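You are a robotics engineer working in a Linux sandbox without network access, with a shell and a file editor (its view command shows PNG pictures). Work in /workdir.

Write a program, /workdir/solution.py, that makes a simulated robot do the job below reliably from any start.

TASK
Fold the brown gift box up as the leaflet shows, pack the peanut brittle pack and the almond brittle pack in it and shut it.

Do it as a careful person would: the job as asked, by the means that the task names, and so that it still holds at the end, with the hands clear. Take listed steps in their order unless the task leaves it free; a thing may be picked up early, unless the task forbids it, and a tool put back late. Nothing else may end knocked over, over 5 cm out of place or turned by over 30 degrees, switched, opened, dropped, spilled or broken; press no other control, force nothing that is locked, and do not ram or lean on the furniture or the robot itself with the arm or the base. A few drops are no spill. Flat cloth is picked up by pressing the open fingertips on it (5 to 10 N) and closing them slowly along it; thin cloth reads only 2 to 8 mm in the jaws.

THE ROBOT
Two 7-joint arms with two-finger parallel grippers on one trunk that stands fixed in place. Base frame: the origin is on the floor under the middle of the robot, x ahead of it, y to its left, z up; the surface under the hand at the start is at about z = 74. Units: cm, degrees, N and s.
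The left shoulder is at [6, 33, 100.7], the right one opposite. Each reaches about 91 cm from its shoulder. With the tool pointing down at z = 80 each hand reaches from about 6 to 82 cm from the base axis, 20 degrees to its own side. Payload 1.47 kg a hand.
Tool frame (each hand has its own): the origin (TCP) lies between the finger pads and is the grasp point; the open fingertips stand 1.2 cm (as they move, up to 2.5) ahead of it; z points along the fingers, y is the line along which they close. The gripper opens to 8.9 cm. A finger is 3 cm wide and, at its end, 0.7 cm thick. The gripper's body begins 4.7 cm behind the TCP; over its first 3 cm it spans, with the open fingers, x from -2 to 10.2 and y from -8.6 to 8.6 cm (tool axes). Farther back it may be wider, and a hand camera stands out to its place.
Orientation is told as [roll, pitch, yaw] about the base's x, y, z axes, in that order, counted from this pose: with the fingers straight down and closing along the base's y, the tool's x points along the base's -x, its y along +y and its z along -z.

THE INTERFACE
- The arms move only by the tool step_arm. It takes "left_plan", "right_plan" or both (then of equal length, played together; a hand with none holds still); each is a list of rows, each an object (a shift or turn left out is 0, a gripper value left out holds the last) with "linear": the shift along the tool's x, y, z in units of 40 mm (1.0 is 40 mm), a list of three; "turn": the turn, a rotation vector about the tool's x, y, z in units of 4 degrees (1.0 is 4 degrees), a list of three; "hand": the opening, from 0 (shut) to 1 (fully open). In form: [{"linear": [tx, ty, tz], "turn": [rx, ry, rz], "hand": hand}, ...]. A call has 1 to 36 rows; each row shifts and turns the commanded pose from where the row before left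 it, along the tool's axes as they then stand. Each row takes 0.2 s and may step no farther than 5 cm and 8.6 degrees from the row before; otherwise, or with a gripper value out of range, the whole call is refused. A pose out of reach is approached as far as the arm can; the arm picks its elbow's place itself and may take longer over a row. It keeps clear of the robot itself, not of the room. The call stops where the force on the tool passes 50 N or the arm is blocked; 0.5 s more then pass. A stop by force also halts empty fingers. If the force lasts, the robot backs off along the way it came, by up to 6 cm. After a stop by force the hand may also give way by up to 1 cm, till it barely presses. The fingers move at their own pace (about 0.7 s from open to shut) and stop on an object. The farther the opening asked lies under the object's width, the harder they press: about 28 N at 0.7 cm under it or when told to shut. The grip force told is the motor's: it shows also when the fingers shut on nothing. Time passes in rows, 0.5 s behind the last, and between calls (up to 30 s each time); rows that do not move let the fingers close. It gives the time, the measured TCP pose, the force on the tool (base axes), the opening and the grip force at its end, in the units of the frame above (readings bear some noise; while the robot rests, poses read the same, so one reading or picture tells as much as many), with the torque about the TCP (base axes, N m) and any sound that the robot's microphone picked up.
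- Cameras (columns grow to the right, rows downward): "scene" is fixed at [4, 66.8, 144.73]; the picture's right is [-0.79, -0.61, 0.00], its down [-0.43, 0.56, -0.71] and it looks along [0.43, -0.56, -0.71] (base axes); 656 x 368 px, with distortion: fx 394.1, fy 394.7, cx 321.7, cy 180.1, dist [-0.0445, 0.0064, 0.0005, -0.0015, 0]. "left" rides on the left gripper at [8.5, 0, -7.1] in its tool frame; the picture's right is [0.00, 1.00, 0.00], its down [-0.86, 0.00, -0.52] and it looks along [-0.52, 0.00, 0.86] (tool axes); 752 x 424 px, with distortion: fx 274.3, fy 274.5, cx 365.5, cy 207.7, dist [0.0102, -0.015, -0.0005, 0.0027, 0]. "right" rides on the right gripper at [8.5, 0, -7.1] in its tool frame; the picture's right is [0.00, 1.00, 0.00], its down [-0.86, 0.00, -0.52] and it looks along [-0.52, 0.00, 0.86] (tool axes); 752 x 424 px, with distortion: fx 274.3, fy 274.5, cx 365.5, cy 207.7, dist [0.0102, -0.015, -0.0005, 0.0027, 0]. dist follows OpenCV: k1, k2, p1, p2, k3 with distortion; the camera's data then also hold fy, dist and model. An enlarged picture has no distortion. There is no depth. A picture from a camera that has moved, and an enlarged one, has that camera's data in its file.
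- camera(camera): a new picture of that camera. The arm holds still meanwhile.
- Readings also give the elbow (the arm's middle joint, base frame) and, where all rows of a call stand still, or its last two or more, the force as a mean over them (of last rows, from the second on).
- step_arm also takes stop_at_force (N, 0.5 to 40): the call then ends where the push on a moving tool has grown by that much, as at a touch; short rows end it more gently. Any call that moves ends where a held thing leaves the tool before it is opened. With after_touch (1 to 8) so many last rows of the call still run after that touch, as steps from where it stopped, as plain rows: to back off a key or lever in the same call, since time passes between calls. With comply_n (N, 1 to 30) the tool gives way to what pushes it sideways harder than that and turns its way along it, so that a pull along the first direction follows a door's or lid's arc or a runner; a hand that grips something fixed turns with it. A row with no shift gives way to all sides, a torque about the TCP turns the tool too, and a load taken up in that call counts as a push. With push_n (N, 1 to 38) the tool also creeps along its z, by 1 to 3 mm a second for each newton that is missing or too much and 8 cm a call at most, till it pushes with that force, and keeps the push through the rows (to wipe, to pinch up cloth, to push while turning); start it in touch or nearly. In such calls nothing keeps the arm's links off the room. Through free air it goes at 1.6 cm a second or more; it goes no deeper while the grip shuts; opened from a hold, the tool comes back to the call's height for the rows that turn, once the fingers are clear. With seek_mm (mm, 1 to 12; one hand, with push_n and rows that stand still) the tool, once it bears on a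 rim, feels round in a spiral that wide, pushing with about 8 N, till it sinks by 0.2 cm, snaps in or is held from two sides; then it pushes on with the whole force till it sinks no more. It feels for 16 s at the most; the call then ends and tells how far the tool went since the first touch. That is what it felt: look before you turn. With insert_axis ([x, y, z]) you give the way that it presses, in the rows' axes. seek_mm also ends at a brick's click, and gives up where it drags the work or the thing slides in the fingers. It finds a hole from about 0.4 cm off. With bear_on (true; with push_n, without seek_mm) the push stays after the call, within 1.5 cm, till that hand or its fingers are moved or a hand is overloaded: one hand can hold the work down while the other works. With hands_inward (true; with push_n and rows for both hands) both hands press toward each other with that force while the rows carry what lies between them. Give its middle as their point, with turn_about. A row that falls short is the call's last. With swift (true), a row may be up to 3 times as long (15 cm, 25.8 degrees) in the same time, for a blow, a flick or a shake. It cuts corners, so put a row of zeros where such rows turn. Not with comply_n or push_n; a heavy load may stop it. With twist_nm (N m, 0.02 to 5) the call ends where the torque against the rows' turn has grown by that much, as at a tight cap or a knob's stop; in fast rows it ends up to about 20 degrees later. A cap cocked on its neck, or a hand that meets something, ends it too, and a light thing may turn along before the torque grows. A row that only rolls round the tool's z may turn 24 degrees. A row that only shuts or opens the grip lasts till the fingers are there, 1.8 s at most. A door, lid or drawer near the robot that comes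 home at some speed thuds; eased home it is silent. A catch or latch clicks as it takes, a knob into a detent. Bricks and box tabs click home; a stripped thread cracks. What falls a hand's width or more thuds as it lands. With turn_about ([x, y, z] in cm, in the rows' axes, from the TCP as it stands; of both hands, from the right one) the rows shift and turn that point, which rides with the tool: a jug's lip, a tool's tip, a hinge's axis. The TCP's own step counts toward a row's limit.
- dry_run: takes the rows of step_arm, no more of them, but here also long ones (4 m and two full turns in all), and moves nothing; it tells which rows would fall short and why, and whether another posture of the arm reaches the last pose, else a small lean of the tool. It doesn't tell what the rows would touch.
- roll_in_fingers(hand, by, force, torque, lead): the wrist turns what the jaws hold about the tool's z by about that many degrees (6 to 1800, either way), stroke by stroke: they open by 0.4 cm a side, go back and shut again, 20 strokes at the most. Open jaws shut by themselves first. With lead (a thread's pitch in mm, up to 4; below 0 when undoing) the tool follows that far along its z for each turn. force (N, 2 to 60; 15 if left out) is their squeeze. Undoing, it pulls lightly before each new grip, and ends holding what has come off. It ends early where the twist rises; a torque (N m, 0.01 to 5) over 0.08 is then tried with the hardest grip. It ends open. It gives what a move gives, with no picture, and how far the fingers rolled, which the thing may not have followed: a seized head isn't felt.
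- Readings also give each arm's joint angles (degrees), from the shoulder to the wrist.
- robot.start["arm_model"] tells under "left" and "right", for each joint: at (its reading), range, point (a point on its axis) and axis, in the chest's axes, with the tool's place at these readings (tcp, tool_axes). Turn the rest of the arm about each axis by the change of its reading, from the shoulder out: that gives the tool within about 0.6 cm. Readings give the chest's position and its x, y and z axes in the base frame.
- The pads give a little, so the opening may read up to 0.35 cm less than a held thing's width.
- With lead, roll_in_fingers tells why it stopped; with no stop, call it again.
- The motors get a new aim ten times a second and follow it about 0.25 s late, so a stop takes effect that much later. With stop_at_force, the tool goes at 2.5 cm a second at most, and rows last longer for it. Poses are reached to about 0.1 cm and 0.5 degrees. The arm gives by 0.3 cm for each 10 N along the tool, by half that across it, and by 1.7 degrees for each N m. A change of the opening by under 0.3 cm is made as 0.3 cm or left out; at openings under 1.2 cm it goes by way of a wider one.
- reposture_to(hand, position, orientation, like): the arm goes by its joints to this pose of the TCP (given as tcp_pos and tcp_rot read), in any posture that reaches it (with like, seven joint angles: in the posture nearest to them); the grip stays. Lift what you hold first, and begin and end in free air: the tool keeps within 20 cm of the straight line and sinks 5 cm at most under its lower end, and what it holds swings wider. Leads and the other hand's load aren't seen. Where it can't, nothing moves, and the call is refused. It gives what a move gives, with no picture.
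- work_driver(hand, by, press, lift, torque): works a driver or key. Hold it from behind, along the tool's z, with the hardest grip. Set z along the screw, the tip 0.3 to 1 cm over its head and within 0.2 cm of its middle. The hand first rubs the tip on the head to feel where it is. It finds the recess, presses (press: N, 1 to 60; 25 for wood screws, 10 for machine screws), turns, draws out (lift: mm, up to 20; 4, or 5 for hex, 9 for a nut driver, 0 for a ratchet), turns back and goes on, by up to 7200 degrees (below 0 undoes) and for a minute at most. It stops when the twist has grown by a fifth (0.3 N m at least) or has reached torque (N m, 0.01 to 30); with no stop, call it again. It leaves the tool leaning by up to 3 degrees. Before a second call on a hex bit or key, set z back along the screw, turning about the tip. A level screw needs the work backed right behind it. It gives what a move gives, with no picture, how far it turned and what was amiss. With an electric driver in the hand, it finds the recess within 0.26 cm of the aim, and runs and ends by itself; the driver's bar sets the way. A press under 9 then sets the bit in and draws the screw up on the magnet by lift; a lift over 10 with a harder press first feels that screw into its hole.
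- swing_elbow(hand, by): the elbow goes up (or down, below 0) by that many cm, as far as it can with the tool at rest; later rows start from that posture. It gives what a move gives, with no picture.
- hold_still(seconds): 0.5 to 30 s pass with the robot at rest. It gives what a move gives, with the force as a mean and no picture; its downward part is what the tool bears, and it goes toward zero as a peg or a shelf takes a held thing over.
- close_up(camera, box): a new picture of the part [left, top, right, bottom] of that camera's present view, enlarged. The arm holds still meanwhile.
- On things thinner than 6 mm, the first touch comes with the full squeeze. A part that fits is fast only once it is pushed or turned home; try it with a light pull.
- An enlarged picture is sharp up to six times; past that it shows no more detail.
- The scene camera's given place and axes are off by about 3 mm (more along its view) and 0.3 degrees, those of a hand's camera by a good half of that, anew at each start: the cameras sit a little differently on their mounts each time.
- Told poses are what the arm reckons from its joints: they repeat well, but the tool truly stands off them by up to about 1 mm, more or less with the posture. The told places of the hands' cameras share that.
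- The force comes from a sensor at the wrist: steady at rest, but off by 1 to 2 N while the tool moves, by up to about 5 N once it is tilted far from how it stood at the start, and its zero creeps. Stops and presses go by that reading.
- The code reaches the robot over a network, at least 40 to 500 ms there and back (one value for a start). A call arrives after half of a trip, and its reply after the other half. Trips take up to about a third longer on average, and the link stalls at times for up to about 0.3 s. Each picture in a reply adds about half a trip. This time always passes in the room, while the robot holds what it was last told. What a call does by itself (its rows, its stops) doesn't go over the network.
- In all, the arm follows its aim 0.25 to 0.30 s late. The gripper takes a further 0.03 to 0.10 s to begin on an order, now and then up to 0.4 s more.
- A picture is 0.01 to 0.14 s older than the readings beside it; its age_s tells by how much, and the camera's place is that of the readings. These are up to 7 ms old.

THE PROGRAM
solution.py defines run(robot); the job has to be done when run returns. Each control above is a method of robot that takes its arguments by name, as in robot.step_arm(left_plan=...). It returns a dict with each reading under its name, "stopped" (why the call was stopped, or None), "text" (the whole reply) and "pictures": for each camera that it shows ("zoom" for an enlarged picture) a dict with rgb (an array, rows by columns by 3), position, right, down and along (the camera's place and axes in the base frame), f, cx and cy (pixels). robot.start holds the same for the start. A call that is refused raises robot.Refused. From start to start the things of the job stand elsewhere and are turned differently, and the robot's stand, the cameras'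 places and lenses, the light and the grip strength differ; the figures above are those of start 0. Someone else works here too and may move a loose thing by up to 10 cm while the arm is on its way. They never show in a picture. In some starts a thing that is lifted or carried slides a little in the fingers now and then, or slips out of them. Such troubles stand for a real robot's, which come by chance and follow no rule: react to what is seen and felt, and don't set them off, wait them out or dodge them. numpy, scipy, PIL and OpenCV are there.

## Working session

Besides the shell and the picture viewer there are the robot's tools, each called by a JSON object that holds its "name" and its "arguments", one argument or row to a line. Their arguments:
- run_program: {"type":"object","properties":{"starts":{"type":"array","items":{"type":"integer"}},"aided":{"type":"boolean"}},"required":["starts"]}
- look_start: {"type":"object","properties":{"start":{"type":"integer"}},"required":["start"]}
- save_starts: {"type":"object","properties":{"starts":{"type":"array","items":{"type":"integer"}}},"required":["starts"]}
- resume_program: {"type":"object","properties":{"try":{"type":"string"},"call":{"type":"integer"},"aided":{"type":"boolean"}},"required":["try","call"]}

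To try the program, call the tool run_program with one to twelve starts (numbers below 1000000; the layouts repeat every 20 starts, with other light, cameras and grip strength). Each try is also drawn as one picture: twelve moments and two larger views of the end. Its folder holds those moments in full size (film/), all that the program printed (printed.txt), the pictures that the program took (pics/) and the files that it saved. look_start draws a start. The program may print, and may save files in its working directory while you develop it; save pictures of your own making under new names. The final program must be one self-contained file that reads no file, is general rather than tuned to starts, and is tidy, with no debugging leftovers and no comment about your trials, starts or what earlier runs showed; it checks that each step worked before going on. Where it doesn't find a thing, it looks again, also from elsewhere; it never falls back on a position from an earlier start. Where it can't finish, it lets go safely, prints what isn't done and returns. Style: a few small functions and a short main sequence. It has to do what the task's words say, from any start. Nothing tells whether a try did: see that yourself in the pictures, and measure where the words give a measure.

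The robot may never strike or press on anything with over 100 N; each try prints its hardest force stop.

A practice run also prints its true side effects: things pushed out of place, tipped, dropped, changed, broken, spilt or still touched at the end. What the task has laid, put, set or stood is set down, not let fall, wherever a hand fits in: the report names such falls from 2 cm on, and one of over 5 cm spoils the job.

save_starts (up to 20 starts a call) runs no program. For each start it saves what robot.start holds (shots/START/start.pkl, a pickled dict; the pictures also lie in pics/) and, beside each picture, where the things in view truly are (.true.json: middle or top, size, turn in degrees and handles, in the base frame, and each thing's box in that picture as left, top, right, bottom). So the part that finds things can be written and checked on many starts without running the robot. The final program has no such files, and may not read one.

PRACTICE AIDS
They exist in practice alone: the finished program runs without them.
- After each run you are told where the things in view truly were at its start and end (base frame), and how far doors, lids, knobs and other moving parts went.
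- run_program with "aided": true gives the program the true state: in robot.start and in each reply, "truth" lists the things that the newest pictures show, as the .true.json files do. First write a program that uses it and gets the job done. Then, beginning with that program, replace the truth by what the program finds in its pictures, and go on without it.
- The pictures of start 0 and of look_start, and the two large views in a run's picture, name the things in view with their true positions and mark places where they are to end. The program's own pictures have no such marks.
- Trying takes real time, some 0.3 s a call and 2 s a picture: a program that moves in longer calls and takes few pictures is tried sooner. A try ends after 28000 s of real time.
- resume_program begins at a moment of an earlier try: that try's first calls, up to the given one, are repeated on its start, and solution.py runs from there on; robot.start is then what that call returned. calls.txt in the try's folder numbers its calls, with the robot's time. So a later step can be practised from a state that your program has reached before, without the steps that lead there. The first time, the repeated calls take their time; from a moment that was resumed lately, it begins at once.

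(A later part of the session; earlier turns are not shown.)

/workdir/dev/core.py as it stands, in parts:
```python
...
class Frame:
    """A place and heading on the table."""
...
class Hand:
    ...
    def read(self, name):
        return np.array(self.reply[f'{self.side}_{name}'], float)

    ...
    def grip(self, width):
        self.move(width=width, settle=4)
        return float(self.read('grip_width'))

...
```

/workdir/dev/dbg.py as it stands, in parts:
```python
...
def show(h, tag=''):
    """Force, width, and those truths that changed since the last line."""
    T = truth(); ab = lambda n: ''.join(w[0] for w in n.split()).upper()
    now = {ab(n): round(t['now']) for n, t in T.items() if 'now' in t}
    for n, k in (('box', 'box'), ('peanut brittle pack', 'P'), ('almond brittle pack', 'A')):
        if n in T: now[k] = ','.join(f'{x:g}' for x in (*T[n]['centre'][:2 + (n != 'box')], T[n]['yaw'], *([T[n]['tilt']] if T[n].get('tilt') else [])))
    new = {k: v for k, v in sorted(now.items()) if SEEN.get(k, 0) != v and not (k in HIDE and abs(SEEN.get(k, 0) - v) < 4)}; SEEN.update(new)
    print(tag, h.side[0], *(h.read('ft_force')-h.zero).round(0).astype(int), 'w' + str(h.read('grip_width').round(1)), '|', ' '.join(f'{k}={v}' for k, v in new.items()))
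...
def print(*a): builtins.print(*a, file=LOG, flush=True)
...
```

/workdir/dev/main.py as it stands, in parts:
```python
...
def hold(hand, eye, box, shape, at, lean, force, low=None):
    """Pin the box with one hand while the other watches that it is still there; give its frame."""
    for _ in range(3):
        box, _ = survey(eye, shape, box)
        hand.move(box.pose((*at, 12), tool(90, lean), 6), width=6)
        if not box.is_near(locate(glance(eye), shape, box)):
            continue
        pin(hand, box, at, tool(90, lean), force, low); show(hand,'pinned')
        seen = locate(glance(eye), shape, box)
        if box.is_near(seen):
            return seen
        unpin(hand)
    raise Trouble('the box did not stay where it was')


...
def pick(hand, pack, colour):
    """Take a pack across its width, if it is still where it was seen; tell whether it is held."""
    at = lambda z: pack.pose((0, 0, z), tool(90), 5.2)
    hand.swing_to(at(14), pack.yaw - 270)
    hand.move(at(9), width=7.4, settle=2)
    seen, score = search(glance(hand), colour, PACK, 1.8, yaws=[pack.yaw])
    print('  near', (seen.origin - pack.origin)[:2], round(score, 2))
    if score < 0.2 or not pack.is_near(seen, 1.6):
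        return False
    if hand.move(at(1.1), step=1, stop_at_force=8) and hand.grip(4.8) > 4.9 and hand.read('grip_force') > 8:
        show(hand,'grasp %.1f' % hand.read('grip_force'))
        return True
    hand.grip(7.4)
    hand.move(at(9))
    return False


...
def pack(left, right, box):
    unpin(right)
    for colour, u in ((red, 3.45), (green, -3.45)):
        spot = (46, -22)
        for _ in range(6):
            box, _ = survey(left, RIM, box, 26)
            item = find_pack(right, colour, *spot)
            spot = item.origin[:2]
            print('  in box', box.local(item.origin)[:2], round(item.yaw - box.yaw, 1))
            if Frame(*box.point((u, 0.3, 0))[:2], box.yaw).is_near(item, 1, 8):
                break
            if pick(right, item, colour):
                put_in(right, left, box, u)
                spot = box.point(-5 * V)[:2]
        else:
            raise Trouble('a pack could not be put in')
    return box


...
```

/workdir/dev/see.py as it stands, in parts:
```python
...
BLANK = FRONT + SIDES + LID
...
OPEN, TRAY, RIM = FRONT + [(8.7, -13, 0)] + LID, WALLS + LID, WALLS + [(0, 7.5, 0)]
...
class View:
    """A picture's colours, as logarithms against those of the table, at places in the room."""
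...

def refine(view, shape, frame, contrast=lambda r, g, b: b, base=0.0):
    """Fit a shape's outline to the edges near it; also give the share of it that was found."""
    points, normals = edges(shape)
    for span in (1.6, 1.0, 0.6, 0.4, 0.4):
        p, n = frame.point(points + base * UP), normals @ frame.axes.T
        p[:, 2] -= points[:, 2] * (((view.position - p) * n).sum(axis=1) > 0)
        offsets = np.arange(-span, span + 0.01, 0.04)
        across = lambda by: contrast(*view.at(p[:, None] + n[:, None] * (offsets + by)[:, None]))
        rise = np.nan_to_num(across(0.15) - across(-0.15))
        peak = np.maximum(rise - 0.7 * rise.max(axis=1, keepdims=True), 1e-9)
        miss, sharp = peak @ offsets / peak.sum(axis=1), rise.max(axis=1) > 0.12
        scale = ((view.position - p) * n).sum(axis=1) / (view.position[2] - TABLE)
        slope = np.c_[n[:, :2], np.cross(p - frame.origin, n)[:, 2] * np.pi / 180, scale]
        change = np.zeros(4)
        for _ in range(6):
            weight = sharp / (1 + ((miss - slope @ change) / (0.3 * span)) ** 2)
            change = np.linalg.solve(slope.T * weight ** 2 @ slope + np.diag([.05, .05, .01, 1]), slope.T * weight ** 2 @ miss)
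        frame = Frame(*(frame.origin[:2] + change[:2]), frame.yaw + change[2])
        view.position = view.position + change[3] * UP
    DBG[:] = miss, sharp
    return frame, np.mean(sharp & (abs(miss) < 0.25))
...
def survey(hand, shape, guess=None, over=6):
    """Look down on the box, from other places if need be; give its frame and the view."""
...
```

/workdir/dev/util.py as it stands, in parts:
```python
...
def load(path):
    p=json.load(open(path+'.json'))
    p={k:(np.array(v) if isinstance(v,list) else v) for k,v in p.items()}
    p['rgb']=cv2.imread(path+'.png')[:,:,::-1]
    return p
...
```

```bash
cd /workdir && cat dev/dbg.py dev/b.py dev/p.sh dev/smoke.py dev/vv.py; ls runs | tail -15
```

```text
import pickle
np.set_printoptions(precision=2, suppress=True, linewidth=200)
LAST = {}
HIDE = {'LBE','RBE','LFE','RFE'}
NCALL = [0]
DATA = []
def log(h):
    r = h.reply; LAST['r'] = r; NCALL[0] += 1
    if r.get('truth'): LAST['t'] = r['truth']
    extra = [l for l in r['text'].split('\n') if any(k in l for k in ('reach','sound','click','heard','left the','slid'))]
    extra = [e for e in extra if not e.startswith('stopped')]
    if (r['stopped'] and 'stop_at' not in str(r['stopped']) and 'left the tool' not in str(r['stopped'])) or extra: print('   !!', r['time_s'], h.side, str(r['stopped'])[:70], [e[:150] for e in extra if not e.startswith('stopped')])
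def rec(h):
    DATA.append(dict(side=h.side, aim=h.aim, meas=h.measured(), F=h.read('ft_force')-h.zero, T=h.read('wrist_torque'), q=h.read('joint angles')))
def dump(robot):
    pickle.dump((DATA, robot.start.get('arm_model')), open('data.pkl','wb'))
def truth():
    t = LAST['r'].get('truth') or LAST.get('t') or []
    if isinstance(t, dict): t = t['things']
    return {x['name'].replace('brown gift box','').strip() or 'box': x for x in t}
def true_frame():
    T = truth(); c = np.array(T['box']['centre'][:2]); yaw = T['box']['yaw']
    if 'lid' in T and abs(T['lid']['now'])<40 and 'front wall' in T:
        d = np.array(T['lid']['pivot'][:2]) - T['front wall']['pivot'][:2]
        yaw = (yaw + ((np.degrees(np.arctan2(d[1], d[0]))-90-yaw+180)%360-180)*0.6)
    return Frame(c[0], c[1], yaw)
SEEN = {}
def show(h, tag=''):
    """Force, width, and those truths that changed since the last line."""
    T = truth(); ab = lambda n: ''.join(w[0] for w in n.split()).upper()
    now = {ab(n): round(t['now']) for n, t in T.items() if 'now' in t}
    for n, k in (('box', 'box'), ('peanut brittle pack', 'P'), ('almond brittle pack', 'A')):
        if n in T: now[k] = ','.join(f'{x:g}' for x in (*T[n]['centre'][:2 + (n != 'box')], T[n]['yaw'], *([T[n]['tilt']] if T[n].get('tilt') else [])))
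    new = {k: v for k, v in sorted(now.items()) if SEEN.get(k, 0) != v and not (k in HIDE and abs(SEEN.get(k, 0) - v) < 4)}; SEEN.update(new)
    print(tag, h.side[0], *(h.read('ft_force')-h.zero).round(0).astype(int), 'w' + str(h.read('grip_width').round(1)), '|', ' '.join(f'{k}={v}' for k, v in new.items()))
def snap(robot, cam='scene', at=None, size=25):
    if at is None: LAST['r'] = robot.camera(camera=cam); return
    if 'p' not in SCENE: SCENE['p'] = robot.start['pictures'].get('scene') or robot.camera(camera='scene')['pictures']['scene']
    p = SCENE['p']
    d = np.array(at)-p['position']; z = d@p['along']; c = p['cx']+p['f']*(d@p['right'])/z; r = p['cy']+p['f']*(d@p['down'])/z; s = size*p['f']/z
    robot.close_up(camera='scene', box=[int(max(0,c-s)),int(max(0,r-s*.56)),int(min(655,c+s)),int(min(367,r+s*.56))])
SCENE = {}
def arm_model(robot): return robot.start.get('arm_model') or {'left': {'at': [39.52, -15.84, -14.57, 119.68, -4.05, 75.72, -153.41], 'range': [[-175.0, 175.0], [-116.0, 118.0], [-175.0, 175.0], [-3.0, 181.0], [-175.0, 175.0], [-95.0, 178.0], [-175.0, 175.0]], 'point': [[6.0, 33.0, 0.0], [6.0, 33.0, 0.0], [-0.17, 38.09, 28.19], [4.44, 36.0, 29.57], [36.1, 20.84, 28.61], [36.1, 20.84, 28.61], [42.9, 17.45, 18.91]], 'axis': [[0.0, 0.0, -1.0], [0.6364, 0.7714, 0.0], [0.2106, -0.1737, -0.962], [0.4292, 0.9006, -0.0687], [-0.8674, 0.4322, 0.2467], [0.4459, 0.8951, -0.0002], [0.0002, 0.0001, 1.0]], 'slides': [False, False, False, False, False, False, False], 'tcp': [42.9, 17.45, 3.93], 'tool_axes': [[-1.0, -0.0019, 0.0002], [-0.0019, 1.0, -0.0001], [-0.0002, -0.0001, -1.0]]}, 'right': {'at': [80.71, -29.89, -48.45, 123.31, -22.39, 78.45, -138.96], 'range': [[-175.0, 175.0], [-116.0, 118.0], [-175.0, 175.0], [-3.0, 181.0], [-175.0, 175.0], [-95.0, 178.0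], [-175.0, 175.0]], 'point': [[6.0, -33.0, 0.0], [6.0, -33.0, 0.0], [3.64, -47.41, 25.4], [8.01, -45.06, 27.14], [36.34, -24.31, 27.31], [36.34, -24.31, 27.31], [42.07, -19.32, 17.61]], 'axis': [[0.0, 0.0, 1.0], [-0.9869, 0.1615, 0.0], [-0.0805, -0.4917, 0.867], [-0.5497, 0.7475, 0.3729], [0.7391, 0.6433, -0.2], [-0.6566, 0.7543, -0.0003], [0.0004, 0.0, -1.0]], 'slides': [False, False, False, False, False, False, False], 'tcp': [42.08, -19.32, 2.63], 'tool_axes': [[-1.0, -0.0001, -0.0004], [-0.0001, 1.0, 0.0], [0.0004, 0.0, -1.0]]}}

def capsules(reply, side, model):
    spin, off, A, P = np.eye(3), np.zeros(3), [], []
    for axis, point, by in zip(model['axis'], model['point'], np.array(reply[side+'_joint angles'])-model['at']):
        A.append(spin@axis); P.append(spin@point+off); st = Rotation.from_rotvec(A[-1]*by, degrees=True).as_matrix()
        spin, off = st@spin, st@(off-P[-1])+P[-1]
    tcp = spin@model['tcp']+off; ax = Rotation.from_euler('xyz', reply[side+'_tcp_rot'], degrees=True).as_matrix()@DOWN
    x,y,z = ax.T; w = 2.2+reply[side+'_grip_width']/2
    return [(P[1],P[3],5.5),(P[3],P[5],4.5),(P[5]-6*A[5],P[5]+6*A[5],4.2),(P[5],P[6]-9*z,4.3),(P[6]-10*z,tcp-9*z,4.2),(tcp-7*z-w*y,tcp-7*z+w*y,2),(tcp+8.5*x-8*z,tcp+3*x-12*z,2),
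            (tcp+1*z+(w-2)*y,tcp-5*z+(w-1)*y,1.3),(tcp+1*z-(w-2)*y,tcp-5*z-(w-1)*y,1.3)]
def clearance(h):
    M = arm_model(h.robot); t = np.linspace(0,1,12)[:,None]
    a, b = [capsules(h.reply, s, M[s]) for s in ('left','right')]
    return min(np.linalg.norm((p+(q-p)*t)[:,None]-(u+(v-u)*t)[None],axis=2).min()-r-s for p,q,r in a for u,v,s in b)
def hands(robot):
    L, R = Hand(robot,'left'), Hand(robot,'right'); LAST['r']=robot.start; L.other, R.other = R, L
    return L, R
LOG = open('log.txt', 'w'); VIEWS = []
import builtins, traceback
def print(*a): builtins.print(*a, file=LOG, flush=True)
def keep(h, pic):
    VIEWS.append(dict(t=h.robot._t, side=h.side, pic=pic, err=h.aim[1] @ h.camera_error, truth=h.robot._last.get('truth')))
    if h.robot._last.get('truth'): LAST['r'] = h.robot._last
class Spy:
    def __init__(self, robot): self._r = robot; self._t = robot.start['time_s']
    def __getattr__(self, name):
        f = getattr(self._r, name)
        if name in ('start','Refused'): return f
        def call(*a, **k):
            r = f(*a, **k); self._t = r.get('time_s', self._t); self._last = r; return r
        return call
STATES = {}
def mark(L, R, box, name):
    if L.side != 'left': L, R = R, L
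    STATES[name] = (L.robot._t, [(h.aim[0].tolist(), h.aim[1].tolist(), h.zero.tolist(), h.camera_error.tolist()) for h in (L, R)], box and (*box.origin[:2].tolist(), float(box.yaw)))
    print('==', name, L.robot._t, box and np.r_[box.origin[:2], box.yaw])
def dev_run(robot):
    robot = Spy(robot); L, R = hands(robot); box = None; steps = [s for s in DEV_STEPS]
    if STATE:
        for h, s in zip((L, R), STATE[1]): h.aim = (np.array(s[0]), np.array(s[1])); h.zero = np.array(s[2]); h.camera_error = np.array(s[3])
        box = Frame(*STATE[2])
    names = [s.__name__ for s in steps]
    try:
        for step in steps[names.index(FIRST) if FIRST else 0:names.index(UNTIL) + 1 if UNTIL else None]:
            mark(L, R, box, step.__name__); box = step(L, R, box)
        mark(L, R, box, (names + ['end'])[names.index(step.__name__) + 1])
    except Exception as e:
        print(traceback.format_exc()); builtins.print('FAILED', step.__name__, repr(e)[:200])
    finally:
        pickle.dump(STATES, open('aims.pkl','wb')); pickle.dump(VIEWS, open('views.pkl','wb'))
"""b.py [run first] [until=step]: build a dev solution.py; with run and first, embed the state at that step's start."""
import sys, pickle, glob, os
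args = [a for a in sys.argv[1:] if '=' not in a]; opt = dict(a.split('=') for a in sys.argv[1:] if '=' in a)
state = first = None
if args:
    d = glob.glob(f'/workdir/runs/{args[0]}*')[0]; first = args[1]
    state = pickle.load(open(d+'/aims.pkl','rb'))[opt.get('at', first)]
    calls = [l.split() for l in open(d+'/calls.txt') if l[0].isdigit()]
    print('resume', os.path.relpath(d,'/workdir'), 'call', [c for c in calls if abs(float(c[1])-state[0]) < 0.06][-1][0])
src = ''.join(open(f'/workdir/dev/{n}.py').read() for n in ('core','dbg','see','fold','main',*opt.get('with','').split()))
open('/workdir/solution.py','w').write(src + f"\nSTATE, FIRST, UNTIL = {state!r}, {first!r}, {opt.get('until')!r}\nDEV_STEPS = globals().get('DEV_STEPS', [s for s, _ in STEPS])\nrun = dev_run\n")
#!/bin/bash
# p.sh [from to] [run prefix]
d=$(ls -d /workdir/runs/${3}* | tail -1)
sed -E 's/  +/ /g; s/\[ /[/g; s/ 74\.[0-9] / /' $d/log.txt | cut -c1-${W:-150} | sed -n "${1:-1},${2:-60}p"
"""Run solution.py against a robot without physics, to catch slips of the pen."""
import os, pickle, numpy as np, sys, builtins
from scipy.spatial.transform import Rotation as Ro
os.makedirs('/tmp/smoke', exist_ok=True); os.chdir('/tmp/smoke')
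G = {}; exec(compile(open('/workdir/solution.py').read(), 'solution.py', 'exec'), G)
start = pickle.load(open('/workdir/shots/4/start.pkl','rb')); start.pop('truth', None)
pic = pickle.load(open('/workdir/runs/062_start2/views.pkl','rb'))['L']
D = G['DOWN']
class Robot:
    class Refused(Exception): pass
    def __init__(s): s.start = start; s.r = dict(start, stopped=None, text='heard: click, click'); s.n = 0
    def out(s): s.n += 1; s.r['time_s'] = round(s.r['time_s'] + .5, 1); return dict(s.r)
    def step_arm(s, left_plan=None, right_plan=None, **o):
        for side, plan in (('left', left_plan), ('right', right_plan)):
            if plan is None: continue
            assert 1 <= len(plan) <= 36
            p = np.array(s.r[side+'_tcp_pos'], float); A = Ro.from_euler('xyz', s.r[side+'_tcp_rot'], degrees=True).as_matrix() @ D
            for row in plan:
                assert np.linalg.norm(row['linear'])*4 <= 5 and np.linalg.norm(row['turn'])*4 <= 8.6 and 0 <= row.get('hand', 0) <= 1
                p = p + A @ np.array(row['linear'])*4; A = A @ Ro.from_rotvec(np.array(row['turn'])*4, degrees=True).as_matrix()
                if 'hand' in row: s.r[side+'_grip_width'] = row['hand']*8.87; s.r[side+'_grip_force'] = 22
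            s.r[side+'_tcp_pos'] = p.tolist(); s.r[side+'_tcp_rot'] = Ro.from_matrix(A @ D).as_euler('xyz', degrees=True).tolist(); s.r['time_s'] += .2*len(plan)
        return s.out()
    def reposture_to(s, hand, position, orientation, like): s.r[hand+'_tcp_pos'] = position; s.r[hand+'_tcp_rot'] = orientation; return s.out()
    def hold_still(s, seconds): return s.out()
    def camera(s, camera): return dict(pictures={camera: pic}, text='', stopped=None)
    def close_up(s, camera, box): return dict(pictures={}, text='', stopped=None)
def wrap(owner, name, value):
    if name not in (owner if isinstance(owner, dict) else vars(owner)): return
    f = owner[name] if isinstance(owner, dict) else getattr(owner, name)
    def g(*a, **k):
        try: f(*a, **k)
        except G['Trouble']: pass
        return value(*a, **k)
    owner.__setitem__(name, g) if isinstance(owner, dict) else setattr(owner, name, g)
F = G['Frame']
for n in ('touch', 'bear'): wrap(G['Hand'], n, lambda *a, **k: True)
wrap(G, 'locate', lambda view, shape, guess=None: guess or F(48, 19, 1)); wrap(G, 'board_edge', lambda *a: -10); wrap(G, 'prise', lambda *a, **k: True)
wrap(G, 'stands', lambda *a, **k: True); wrap(G, 'require', lambda *a, **k: True)
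wrap(G, 'find_pack', lambda *a, **k: F(45, -20, 20))
G['RNG'] = 0
r = Robot(); G['run'](r); builtins.print('smoke: calls', r.n, 'time', r.r['time_s'])
if os.path.exists('log.txt'):
    t = open('log.txt').read()
    if 'Traceback' in t: builtins.print(t[t.index('Traceback'):][-900:])
"""vv.py run i,j,..: montage of the program's own views, with hidden pixels in blue."""
import pickle, sys, glob
exec(open('/workdir/dev/core.py').read()); exec(open('/workdir/dev/see.py').read())
Vs=pickle.load(open(glob.glob(f'/workdir/runs/{sys.argv[1]}*')[0]+'/views.pkl','rb')); ims=[]
for i in map(int,sys.argv[2].split(',')):
    w=View(Vs[i]['pic']); im=np.uint8(np.clip(np.exp(w.light)*225,0,255).astype(float).clip(0,255))[:,:,::-1].copy(); im[np.isnan(w.light[...,0])]=(120,40,0)
    cv2.putText(im,f"{i} {Vs[i]['side']} t={Vs[i]['t']}",(5,20),0,.6,(0,0,255),2); ims.append(im)
if len(ims)%2: ims.append(ims[0]*0)
cv2.imwrite('/workdir/dev/a.jpg',np.vstack([np.hstack(ims[k:k+2]) for k in range(0,len(ims),2)])); print(len(Vs))
062_start8
062_start9
063_start10
063_start11
063_start15
063_start8
064_start10
064_start15
064_start4
065_start10
065_start4
066_start10
067_start10
068_start10
069_start10
```

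```bash
cd /workdir && python3 dev/b.py 069 slide_tray && python3 dev/smoke.py
```

```text
resume runs/069_start10 call 265
FAILED pack Trouble('a pack could not be put in')
smoke: calls 469 time 547.5
Traceback (most recent call last):
  File "solution.py", line 262, in dev_run
    mark(L, R, box, step.__name__); box = step(L, R, box)
                                          ~~~~^^^^^^^^^^^
  File "solution.py", line 871, in pack
    raise Trouble('a pack could not be put in')
Trouble: a pack could not be put in
```

{"name": "resume_program", "arguments": {
  "try": "runs/069_start10",
  "call": 265,
  "aided": true
}}

```text
start 10: the program ran to its end; ended at 1011 s after 292 calls; force stops 0; side effects: none; picture: runs/070_start10/film.png
truly, at the start (base frame, cm): brown gift box middle [46.4, 16.8, 74.1], turned -144.0 degrees; peanut brittle pack middle [46.9, -26.1, 75.7], turned -92.0 degrees; brown gift box inside top [46.5, 16.7, 74.3], turned -144.0 degrees; almond brittle pack middle [46.6, -35.5, 75.7], turned -92.0 degrees; brown gift box front wall middle [40.6, 24.8, 74.1], turned to -0.0 degrees (shut 90.0, open 0.0); brown gift box wall top middle [39.1, 26.9, 74.1], turned to -0.0 degrees (shut 90.0, open 0.0); brittle board middle [46.7, -30.8, 74.4], turned -92.0 degrees; brown gift box inner wall middle [37.6, 29.0, 74.1], turned to 0.0 degrees (shut 90.0, open 0.0); brown gift box right front ear middle [31.6, 18.6, 74.1], turned to -0.0 degrees (shut 90.0, open 0.0); brown gift box right side middle [37.6, 10.4, 74.1], turned to 0.0 degrees (shut 90.0, open 0.0); brown gift box right lid wing middle [49.9, -4.9, 74.1], turned to 0.0 degrees (shut 90.0, open 0.0); brown gift box left front ear middle [49.3, 31.4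, 74.1], turned to -0.0 degrees (shut 90.0, open 0.0); brown gift box left side middle [55.3, 23.2, 74.1], turned to 0.0 degrees (shut 90.0, open 0.0); brown gift box back wall middle [52.2, 8.8, 74.1], turned to -0.0 degrees (shut 90.0, open 0.0); brown gift box right back ear middle [43.4, 2.4, 74.1], turned to 0.0 degrees (shut 90.0, open 0.0); brown gift box left back ear middle [61.0, 15.2, 74.1], turned to 0.0 degrees (shut 90.0, open 0.0)
truly, at the end (base frame, cm): brown gift box middle [46.0, 10.9, 74.1], turned 0.0 degrees; peanut brittle pack middle [46.8, -25.8, 75.7], turned -92.0 degrees; brown gift box inside top [46.0, 11.1, 74.3], turned 0.0 degrees; almond brittle pack middle [46.6, -35.5, 75.7], turned -92.0 degrees; brittle board middle [46.7, -30.8, 74.4], turned -92.0 degrees; brown gift box lid flap middle [45.8, 29.5, 90.4], turned to 58.4 degrees (shut 90.0, open 0.0); brown gift box left lid wing middle [37.9, 24.8, 84.1], turned to 99.1 degrees (shut 90.0, open 0.0); brown gift box lid middle [45.8, 26.1, 82.9], turned to 14.5 degrees (shut 90.0, open 0.0); brown gift box right lid wing middle [53.8, 25.0, 84.1], turned to 99.6 degrees (shut 90.0, open 0.0); brown gift box back wall middle [45.9, 20.3, 75.6], turned to 40.4 degrees (shut 90.0, open 0.0); brown gift box wall top middle [46.0, 3.5, 78.7], turned to 88.8 degrees (shut 90.0, open 0.0); brown gift box front wall middle [46.0, 3.2, 76.4], turned to 89.4 degrees (shut 90.0, open 0.0); brown gift box left back ear middle [39.8, 18.2, 76.4], turned to 89.2 degrees (shut 90.0, open 0.0); brown gift box inner wall middle [46.0, 3.9, 76.5], turned to 90.3 degrees (shut 90.0, open 0.0); brown gift box right front ear middle [51.8, 3.6, 76.4], turned to 89.6 degrees (shut 90.0, open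 0.0); brown gift box left front ear middle [40.2, 3.5, 76.4], turned to 89.6 degrees (shut 90.0, open 0.0)
truly, parts that move: brown gift box front wall turns from 90 (shut) to 0 (open) degrees: -0 at the start, -0 to 90.5 on the way, 89.4 at the end; brown gift box wall top turns from 90 (shut) to 0 (open) degrees: -0 at the start, -0 to 98.2 on the way, 88.8 at the end; brown gift box inner wall turns from 90 (shut) to 0 (open) degrees: 0 at the start, 0 to 108.9 on the way, 90.3 at the end; brown gift box right front ear turns from 90 (shut) to 0 (open) degrees: -0 at the start, -0 to 91.5 on the way, 89.6 at the end; brown gift box right side turns from 90 (shut) to 0 (open) degrees: 0 at the start, 0 to 90.1 on the way, 89.6 at the end; brown gift box right lid wing turns from 90 (shut) to 0 (open) degrees: 0 at the start, 0 to 169.4 on the way, 99.6 at the end; brown gift box left front ear turns from 90 (shut) to 0 (open) degrees: -0 at the start, -0 to 91.5 on the way, 89.6 at the end; brown gift box left side turns from 90 (shut) to 0 (open) degrees: 0 at the start, 0 to 90.3 on the way, 89.1 at the end
FAILED pack Trouble('a pack could not be put in')
```

```bash
cd /workdir && dev/p.sh 1 200
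```

```text
== slide_tray 523.5 [48.19 17.72 1.26]
pinch r 1 1 0 w1.0 | FW=90 IW=90 LBE=84 LFE=90 LS=89 P=46.9,-26.1,75.7,-92 RBE=85 RFE=90 RS=90 WT=90 box=48.2,17.8,1
slid r 0 0 0 w1.0 | box=46,10.9,0
 refit [-0.03 0.1 ] -0.3 0.7
 refit [0.22 0.53] -0.0 0.7
pinned r 0 1 19 w6.2 | FW=89 WT=89 box=46,10.8,0
 refit [0.01 -0.01] -0.0 0.77
== fold_back 558.9 [45.98 10.81 -0.32]
near l 0 2 2 w0.0 | 
slack [-0.5 -0.21]
bend10 l 0 6 1 w0.0 | L=5
bend20 l 0 9 2 w0.0 | L=12 LF=1
bend30 l 0 8 2 w0.0 | FW=90 L=18 LF=3 box=46,10.4,0
bend40 l -1 7 4 w0.0 | L=38
off l 0 0 0 w0.0 | L=8 LF=1
under l 0 0 0 w0.0 | L=18
polar18 l 0 1 0 w0.0 | L=22
polar39 l -1 0 -1 w0.0 | L=33 box=46,10.4,0,1
polar60 l 0 1 -1 w0.0 | L=42 LF=2 box=46.1,10.5,0,3
polar81 l 0 1 -1 w0.0 | L=50
polar102 l 0 1 0 w0.0 | L=56 box=46.1,10.5,0,1
polar124 l 0 0 0 w0.0 | BW=75 L=59 LBE=88 box=46.1,10.5,0
held l 0 0 0 w0.0 | 
away l 0 0 0 w0.0 | BW=36 L=30
== lay_back 623.6 [45.98 10.81 -0.32]
inside l 0 0 0 w0.0 | 
back70 l 0 -1 0 w0.0 | 
back50 l 0 0 0 w0.0 | BW=29 L=26
back30 l 0 0 0 w0.0 | BW=16 L=18 LF=1
back15 l 0 0 0 w0.0 | BW=2 L=17
back5 l 0 0 0 w0.0 | BW=0 L=7
touch l -1 0 7 w0.0 | L=0
flat l 0 1 13 w0.0 | FW=89
free r 0 0 0 w6.0 | BW=1 box=46.1,10.6,0,1
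== fold_flaps 669.6 [45.98 10.81 -0.32]
pinned r 0 0 30 w6.3 | 
 refit [-0.03 -0.25] -0.0 0.89
 edge off -0.08 z -0.15
flick l 14 0 3 w8.9 | RLW=33
off l 0 0 0 w8.9 | RLW=12
under l 7 0 4 w4.6 | RLW=61
held l 2 -2 4 w4.4 | RLW=169
back l 0 0 0 w4.4 | RLW=100
 edge off -0.01 z -0.15
flick l -15 0 3 w8.9 | LLW=31
off l 1 0 0 w8.9 | LLW=10
under l -6 -1 3 w4.6 | LLW=68
held l -1 -2 3 w4.4 | LLW=168
back l 0 0 -1 w4.4 | LLW=99
 edge off -0.14 z -0.04
flick l 1 15 5 w8.9 | LF=36
off l 0 0 0 w8.9 | LF=13
under l 0 5 2 w4.6 | LF=69
held l 1 3 3 w4.5 | LF=105
back l 0 0 0 w4.4 | LF=58
== open_lid 829.1 [45.95 10.56 -0.35]
free r 0 0 0 w6.0 | BW=3 L=6 box=45.9,10.8,0
 refit [-0.04 1.1 ] 0.5 0.86
 refit [0.01 0.03] 0.0 0.84
pinned r 0 0 19 w6.2 | BW=4 box=45.9,10.8,1
 refit [0.04 0. ] 0.1 0.78
under l 0 0 0 w0.0 | BW=9 L=10
polar18 l 0 0 0 w0.0 | BW=14 L=12
polar38 l 0 0 0 w0.0 | BW=25 L=18
polar58 l 0 0 -1 w0.0 | BW=37 L=24 box=45.9,10.8,1,1
polar78 l 0 1 0 w0.0 | BW=50 L=32
polar98 l 0 1 0 w0.0 | BW=65 FW=90 L=39 box=46,10.8,1,2
polar118 l 0 1 0 w0.0 | BW=85 FW=89 L=41 RBE=89 box=46,10.8,1,1
held l 0 1 0 w0.0 | 
away l 0 0 0 w0.0 | BW=40 L=14 box=46,10.8,1
== pack 882.2 [45.96 11.66 0.24]
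 refit [0.01 -0.03] -0.1 0.99
 pack red [47.06 -26.15] 88.4 0.82 1.0
 in box [0.98 -37.78] 88.2
 near [-0.06 0.15] 0.76
 refit [-0.03 0.03] 0.1 0.99
 pack red [47. -26.09] 88.2 0.71 0.96
 in box [0.91 -37.75] 88.0
 near [-0. 0.09] 0.76
 refit [0.02 -0.03] -0.0 0.97
 pack red [47. -25.97] 88.1 0.74 0.99
 in box [0.91 -37.61] 87.9
 near [0. -0.03] 0.75
 refit [-0. 0.07] 0.0 0.98
 pack red [46.98 -25.95] 88.0 0.75 0.97
 in box [0.89 -37.65] 87.8
 near [0.02 -0.05] 0.74
 refit [0.01 -0. ] 0.0 0.99
 pack red [47.01 -25.91] 88.0 0.74 0.99
 in box [0.89 -37.61] 87.7
 near [-0.01 -0.09] 0.74
 refit [-0.02 -0.83] -0.1 0.79
 pack red [46.97 -25.84] 88.1 0.74 1.0
 in box [0.94 -36.71] 87.9
 near [0.03 -0.16] 0.74
Traceback (most recent call last):
 File "solution.py", line 262, in dev_run
 mark(L, R, box, step.__name__); box = step(L, R, box)
 ~~~~^^^^^^^^^^^
 File "solution.py", line 871, in pack
 raise Trouble('a pack could not be put in')
<run_path>.Trouble: a pack could not be put in
```

View /workdir/runs/070_start10/film.png

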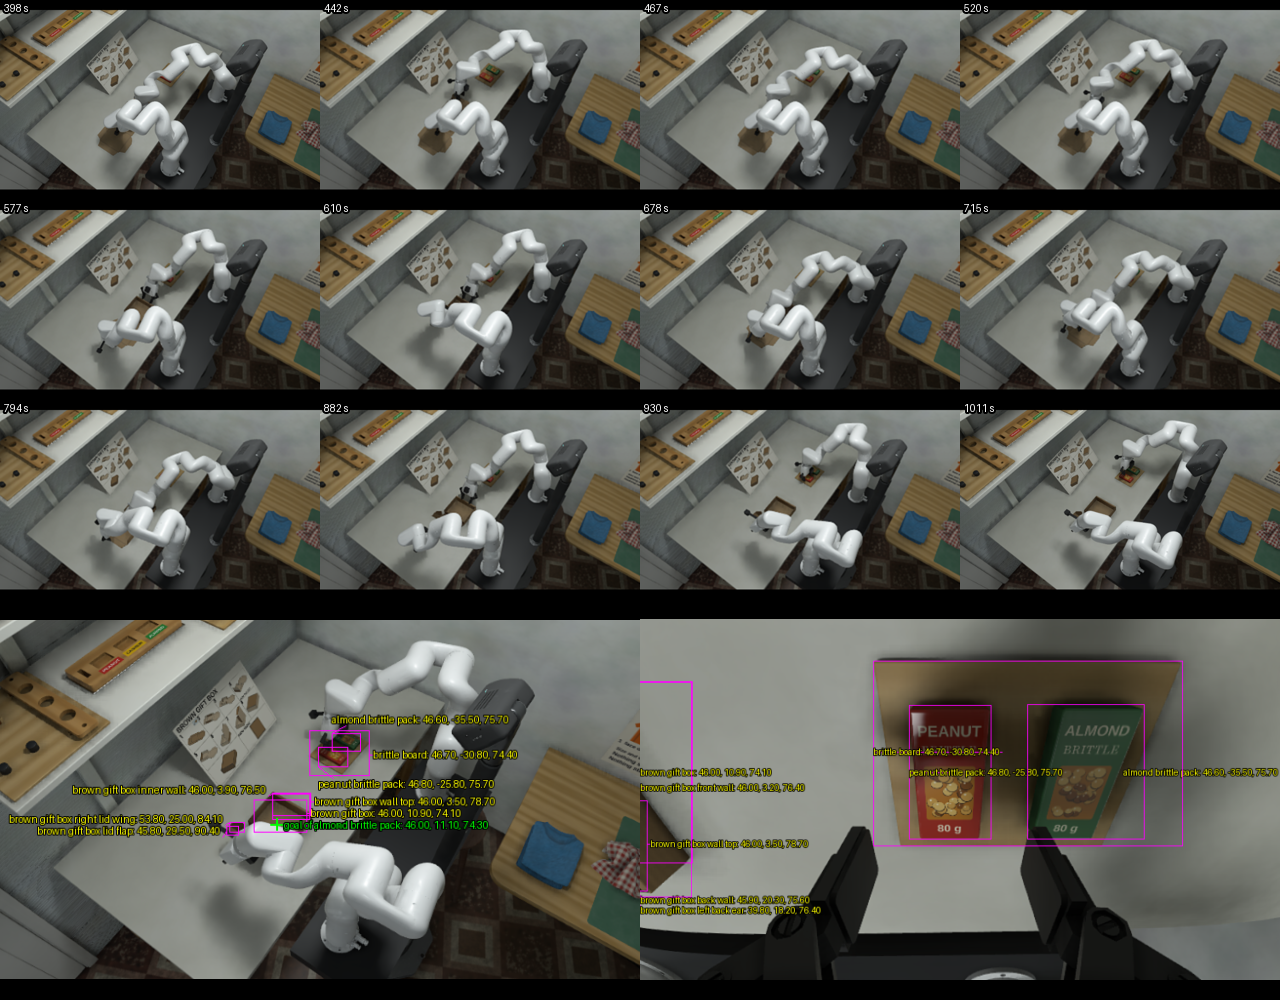

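```bash
cd /workdir && tail -32 runs/070_start10/calls.txt | cut -c1-220; ls runs/070_start10; python3 dev/vv.py 070 4,5,7,8,9,10
```

```text
526 965.6 s step_arm
527 967.4 s step_arm
528 969.2 s step_arm
529 970.6 s step_arm
530 971.6 s reposture_to
531 972.6 s step_arm
532 972.9 s camera
533 974.8 s reposture_to
534 975.7 s step_arm
535 976.0 s camera
536 978.7 s reposture_to
537 979.7 s step_arm
538 981.4 s step_arm
539 981.6 s camera
540 985.7 s step_arm
541 987.7 s step_arm
542 989.5 s step_arm
543 991.0 s step_arm
544 992.0 s reposture_to
545 993.0 s step_arm
546 993.3 s camera
547 995.2 s reposture_to
548 996.2 s step_arm
549 996.4 s camera
550 998.4 s reposture_to
551 999.3 s step_arm
552 1001.0 s step_arm
553 1001.2 s camera
554 1005.3 s step_arm
555 1007.1 s step_arm
556 1008.9 s step_arm
557 1011.1 s step_arm
aims.pkl
calls.txt
film
film.png
log.txt
pics
printed.txt
solution.py
views.pkl
25/workdir/dev/vv.py:6: RuntimeWarning: invalid value encountered in cast
  w=View(Vs[i]['pic']); im=np.uint8(np.clip(np.exp(w.light)*225,0,255).astype(float).clip(0,255))[:,:,::-1].copy(); im[np.isnan(w.light[...,0])]=(120,40,0)
```

View /workdir/dev/a.jpg

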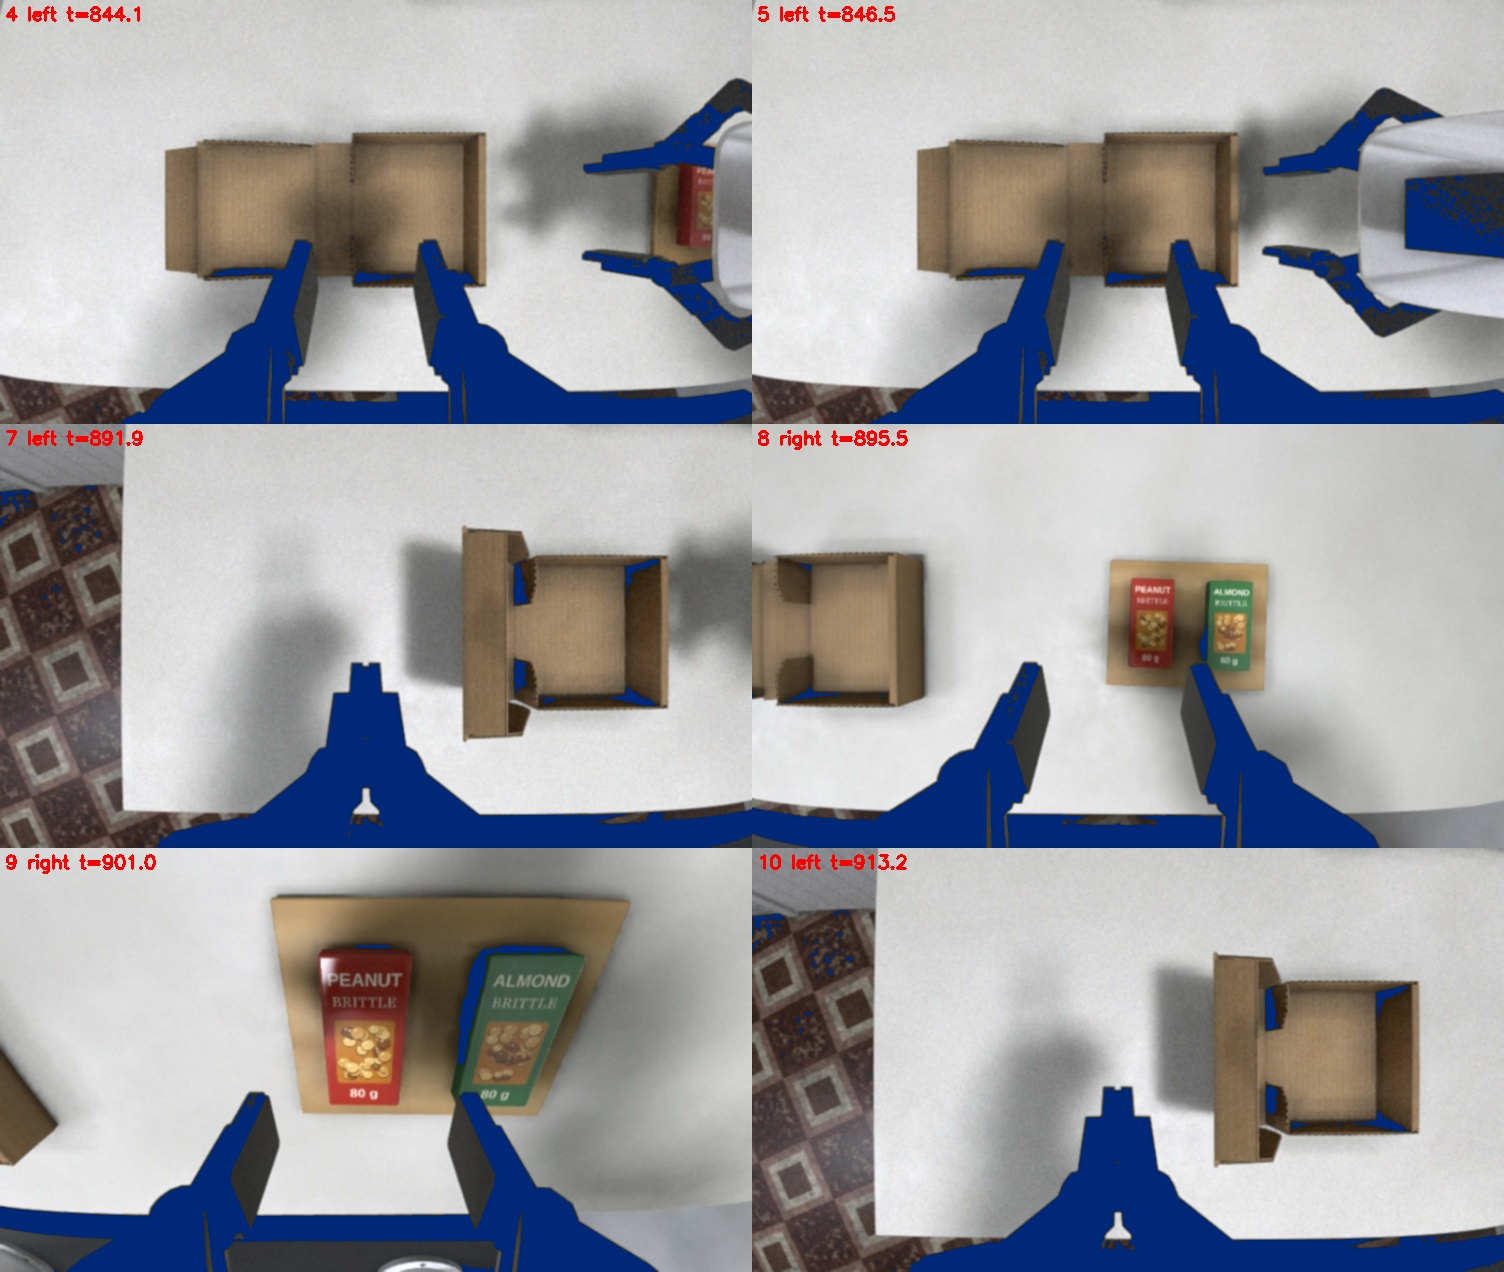

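```bash
cd /workdir && cat > dev/v6.py <<'EOF'
import pickle, sys, glob
exec(open('/workdir/dev/core.py').read()); exec(open('/workdir/dev/see.py').read())
np.set_printoptions(precision=2, suppress=True, linewidth=200)
def tf(t):
    if isinstance(t, dict): t=t['things']
    T={x['name']:x for x in t}; b=T.get('brown gift box')
    return b and Frame(*b['centre'][:2], b['yaw'])
C={'b':lambda r,g,b:b,'b-.5r':lambda r,g,b:b-.5*r,'b-.75r':lambda r,g,b:b-.75*r,'b-r':lambda r,g,b:b-r}
rng=np.random.default_rng(0)
def test(run, idx, shape):
    Vs=pickle.load(open(glob.glob(f'/workdir/runs/{run}*')[0]+'/views.pkl','rb'))
    for i in idx:
        if i>=len(Vs) or not Vs[i]['truth']: continue
        f=tf(Vs[i]['truth'])
        if not f: continue
        out=[]
        for k,c in C.items():
            E=[]
            for d in [(0,0,0),(0,.9,0),(.5,-.9,2),(-.8,.5,-2),(1.2,1.2,0)]:
                g,s=refine(View(Vs[i]['pic'],Vs[i]['err']),shape,Frame(f.origin[0]+d[0],f.origin[1]+d[1],f.yaw+d[2]),c)
                E.append((*(g.origin-f.origin)[:2],(g.yaw-f.yaw+180)%360-180,s))
            E=np.array(E); out.append(f'{k}: {E[0]} sp{np.ptp(E[:,:2],axis=0).max():.2f}')
        print(run,i,' '.join(out))
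test('070',[0,1,2],TRAY); test('070',[4,5,6,7,10],RIM); test('065_start4',[0,2,4,6,7],BLANK)
EOF
python3 dev/v6.py 2>&1 | sed -E 's/ +/ /g'
```

```text
070 0 b: [-0.03 0.01 -0.31 0.69] sp0.01 b-.5r: [-0.03 0.02 -0.32 0.86] sp0.00 b-.75r: [-0.04 0.03 -0.33 0.86] sp0.00 b-r: [-0.05 0.03 -0.35 0.86] sp0.00
070 1 b: [ 0.2 0.54 -0.36 0.7 ] sp0.53 b-.5r: [-0.04 0.01 -0.34 0.83] sp0.00 b-.75r: [-0.04 0. -0.35 0.86] sp0.00 b-r: [-0.06 -0. -0.39 0.85] sp0.00
070 2 b: [-0.02 0.01 -0.32 0.77] sp0.53 b-.5r: [-0.02 0.01 -0.33 0.79] sp0.00 b-.75r: [-0.03 0.01 -0.34 0.81] sp0.00 b-r: [-0.06 -0. -0.39 0.84] sp0.00
070 4 b: [0.02 0.86 0.16 0.86] sp0.00 b-.5r: [ 0.02 -0.02 0.16 0.89] sp0.00 b-.75r: [ 0.02 -0.05 0.16 0.89] sp0.00 b-r: [ 0.02 -0.09 0.14 0.88] sp0.00
070 5 b: [0.03 0.88 0.17 0.84] sp0.00 b-.5r: [0.03 0.85 0.19 0.84] sp0.68 b-.75r: [ 0.04 -0.08 -0.15 0.89] sp0.00 b-r: [ 0.04 -0.13 -0.17 0.88] sp0.00
070 6 b: [ 0.06 0.86 -0.75 0.78] sp0.00 b-.5r: [ 0.06 0.83 -0.78 0.77] sp0.90 b-.75r: [ 0.06 -0.11 -1.05 0.78] sp0.92 b-r: [ 0.06 -0.18 -1.13 0.83] sp0.00
070 7 b: [-0.03 0.73 0.16 0.99] sp0.91 b-.5r: [-0.02 0.63 0.15 0.99] sp0.89 b-.75r: [-0.03 -0.33 -0.09 1. ] sp0.89 b-r: [-0.04 -0.42 -0.08 1. ] sp0.00
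070 10 b: [-0.06 0.76 0.25 0.98] sp0.86 b-.5r: [-0.05 -0.18 0.24 0.99] sp0.00 b-.75r: [-0.05 -0.25 0.25 1. ] sp0.00 b-r: [-0.06 -0.34 0.25 1. ] sp0.00
065_start4 0 b: [-0.01 -0.08 0.01 0.48] sp0.00 b-.5r: [-0. -0.04 0.01 0.48] sp0.00 b-.75r: [-0. -0.01 0.01 0.48] sp0.00 b-r: [-0. 0.05 0.01 0.48] sp0.00
065_start4 2 b: [-0.14 -0.23 -0.1 0.88] sp0.00 b-.5r: [-0.14 -0.23 -0.1 0.88] sp0.00 b-.75r: [-0.13 -0.23 -0.1 0.88] sp0.00 b-r: [-0.13 -0.23 -0.09 0.88] sp0.00
065_start4 4 b: [ 0.03 -0.04 -0.04 0.88] sp0.00 b-.5r: [ 0.03 -0.04 -0.04 0.89] sp0.00 b-.75r: [ 0.03 -0.04 -0.04 0.89] sp0.00 b-r: [ 0.03 -0.04 -0.04 0.88] sp0.00
065_start4 6 b: [ 0.02 -0.06 -0.06 0.83] sp0.00 b-.5r: [ 0.02 -0.06 -0.06 0.83] sp0.00 b-.75r: [ 0.02 -0.06 -0.06 0.83] sp0.00 b-r: [ 0.02 -0.03 -0.05 0.77] sp0.00
065_start4 7 b: [ 0.02 -0.01 0.16 0.62] sp0.00 b-.5r: [ 0.03 -0.01 0.17 0.6 ] sp0.00 b-.75r: [ 0.03 -0.01 0.17 0.6 ] sp0.00 b-r: [0.02 0.02 0.15 0.56] sp0.00
```

```bash
cd /workdir && python3 - <<'EOF'
import re
s=open('dev/see.py').read()
s=s.replace("contrast=lambda r, g, b: b, base=0.0","contrast=lambda r, g, b: b - r, base=0.0")
open('dev/see.py','w').write(s)
s=open('dev/main.py').read()
s=s.replace("hand.grip(4.8) > 4.9 and hand.read('grip_force') > 8:","hand.grip(4.8) > 4.7 and (show(hand,'grasp %.2f %.1f' % (hand.read('grip_width'), hand.read('grip_force'))) or hand.read('grip_force') > 8):")
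s=s.replace("        show(hand,'grasp %.1f' % hand.read('grip_force'))\n","")
s=s.replace("for _ in range(6):\n            box, _ = survey(left, RIM, box, 26)","for _ in range(3):\n            box, _ = survey(left, RIM, box, 26)")
open('dev/main.py','w').write(s)
EOF
python3 dev/b.py 070 pack && python3 dev/smoke.py | head -3
```

```text
resume runs/070_start10 call 469
FAILED pack Trouble('a pack could not be put in')
smoke: calls 24 time 17.8
Traceback (most recent call last):
```

{"name": "resume_program", "arguments": {
  "try": "runs/070_start10",
  "call": 469,
  "aided": true
}}

```text
start 10: the program ran to its end; ended at 951 s after 46 calls; force stops 0; side effects: none; picture: runs/071_start10/film.png
truly, at the start (base frame, cm): brown gift box middle [46.4, 16.8, 74.1], turned -144.0 degrees; peanut brittle pack middle [46.9, -26.1, 75.7], turned -92.0 degrees; brown gift box inside top [46.5, 16.7, 74.3], turned -144.0 degrees; almond brittle pack middle [46.6, -35.5, 75.7], turned -92.0 degrees; brown gift box front wall middle [40.6, 24.8, 74.1], turned to -0.0 degrees (shut 90.0, open 0.0); brown gift box wall top middle [39.1, 26.9, 74.1], turned to -0.0 degrees (shut 90.0, open 0.0); brittle board middle [46.7, -30.8, 74.4], turned -92.0 degrees; brown gift box inner wall middle [37.6, 29.0, 74.1], turned to 0.0 degrees (shut 90.0, open 0.0); brown gift box right front ear middle [31.6, 18.6, 74.1], turned to -0.0 degrees (shut 90.0, open 0.0); brown gift box right side middle [37.6, 10.4, 74.1], turned to 0.0 degrees (shut 90.0, open 0.0); brown gift box right lid wing middle [49.9, -4.9, 74.1], turned to 0.0 degrees (shut 90.0, open 0.0); brown gift box left front ear middle [49.3, 31.4, 74.1], turned to -0.0 degrees (shut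 90.0, open 0.0); brown gift box left side middle [55.3, 23.2, 74.1], turned to 0.0 degrees (shut 90.0, open 0.0); brown gift box back wall middle [52.2, 8.8, 74.1], turned to -0.0 degrees (shut 90.0, open 0.0); brown gift box right back ear middle [43.4, 2.4, 74.1], turned to 0.0 degrees (shut 90.0, open 0.0); brown gift box left back ear middle [61.0, 15.2, 74.1], turned to 0.0 degrees (shut 90.0, open 0.0)
truly, at the end (base frame, cm): brown gift box middle [46.0, 10.9, 74.1], turned 1.0 degrees; peanut brittle pack middle [46.9, -26.0, 75.7], turned -92.0 degrees; brown gift box inside top [46.0, 11.1, 74.3], turned 1.0 degrees; almond brittle pack middle [46.6, -35.5, 75.7], turned -92.0 degrees; brittle board middle [46.7, -30.8, 74.4], turned -92.0 degrees; brown gift box lid flap middle [45.8, 29.5, 90.4], turned to 58.4 degrees (shut 90.0, open 0.0); brown gift box left lid wing middle [37.9, 24.8, 84.1], turned to 99.1 degrees (shut 90.0, open 0.0); brown gift box lid middle [45.8, 26.1, 82.9], turned to 14.4 degrees (shut 90.0, open 0.0); brown gift box right lid wing middle [53.8, 25.0, 84.1], turned to 99.6 degrees (shut 90.0, open 0.0); brown gift box back wall middle [45.9, 20.3, 75.6], turned to 40.3 degrees (shut 90.0, open 0.0); brown gift box left back ear middle [39.8, 18.2, 76.4], turned to 89.2 degrees (shut 90.0, open 0.0); brown gift box wall top middle [46.0, 3.5, 78.7], turned to 88.8 degrees (shut 90.0, open 0.0); brown gift box front wall middle [46.0, 3.2, 76.4], turned to 89.4 degrees (shut 90.0, open 0.0); brown gift box inner wall middle [46.0, 3.9, 76.5], turned to 90.3 degrees (shut 90.0, open 0.0); brown gift box right back ear middle [52.0, 18.3, 76.4], turned to 89.2 degrees (shut 90.0, open 0.0); brown gift box right front ear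 middle [51.8, 3.6, 76.4], turned to 89.6 degrees (shut 90.0, open 0.0)
truly, parts that move: brown gift box front wall turns from 90 (shut) to 0 (open) degrees: -0 at the start, -0 to 90.5 on the way, 89.4 at the end; brown gift box wall top turns from 90 (shut) to 0 (open) degrees: -0 at the start, -0 to 90.2 on the way, 88.8 at the end; brown gift box inner wall turns from 90 (shut) to 0 (open) degrees: 0 at the start, 0 to 90.4 on the way, 90.3 at the end; brown gift box right front ear turns from 90 (shut) to 0 (open) degrees: -0 at the start, -0 to 90 on the way, 89.6 at the end; brown gift box right side turns from 90 (shut) to 0 (open) degrees: 0 at the start, 0 to 89.7 on the way, 89.6 at the end; brown gift box right lid wing turns from 90 (shut) to 0 (open) degrees: 0 at the start, 0 to 169.4 on the way, 99.6 at the end; brown gift box left front ear turns from 90 (shut) to 0 (open) degrees: -0 at the start, -0 to 89.6 on the way, 89.6 at the end; brown gift box left side turns from 90 (shut) to 0 (open) degrees: 0 at the start, 0 to 89.2 on the way, 89.1 at the end
FAILED pack Trouble('a pack could not be put in')
```

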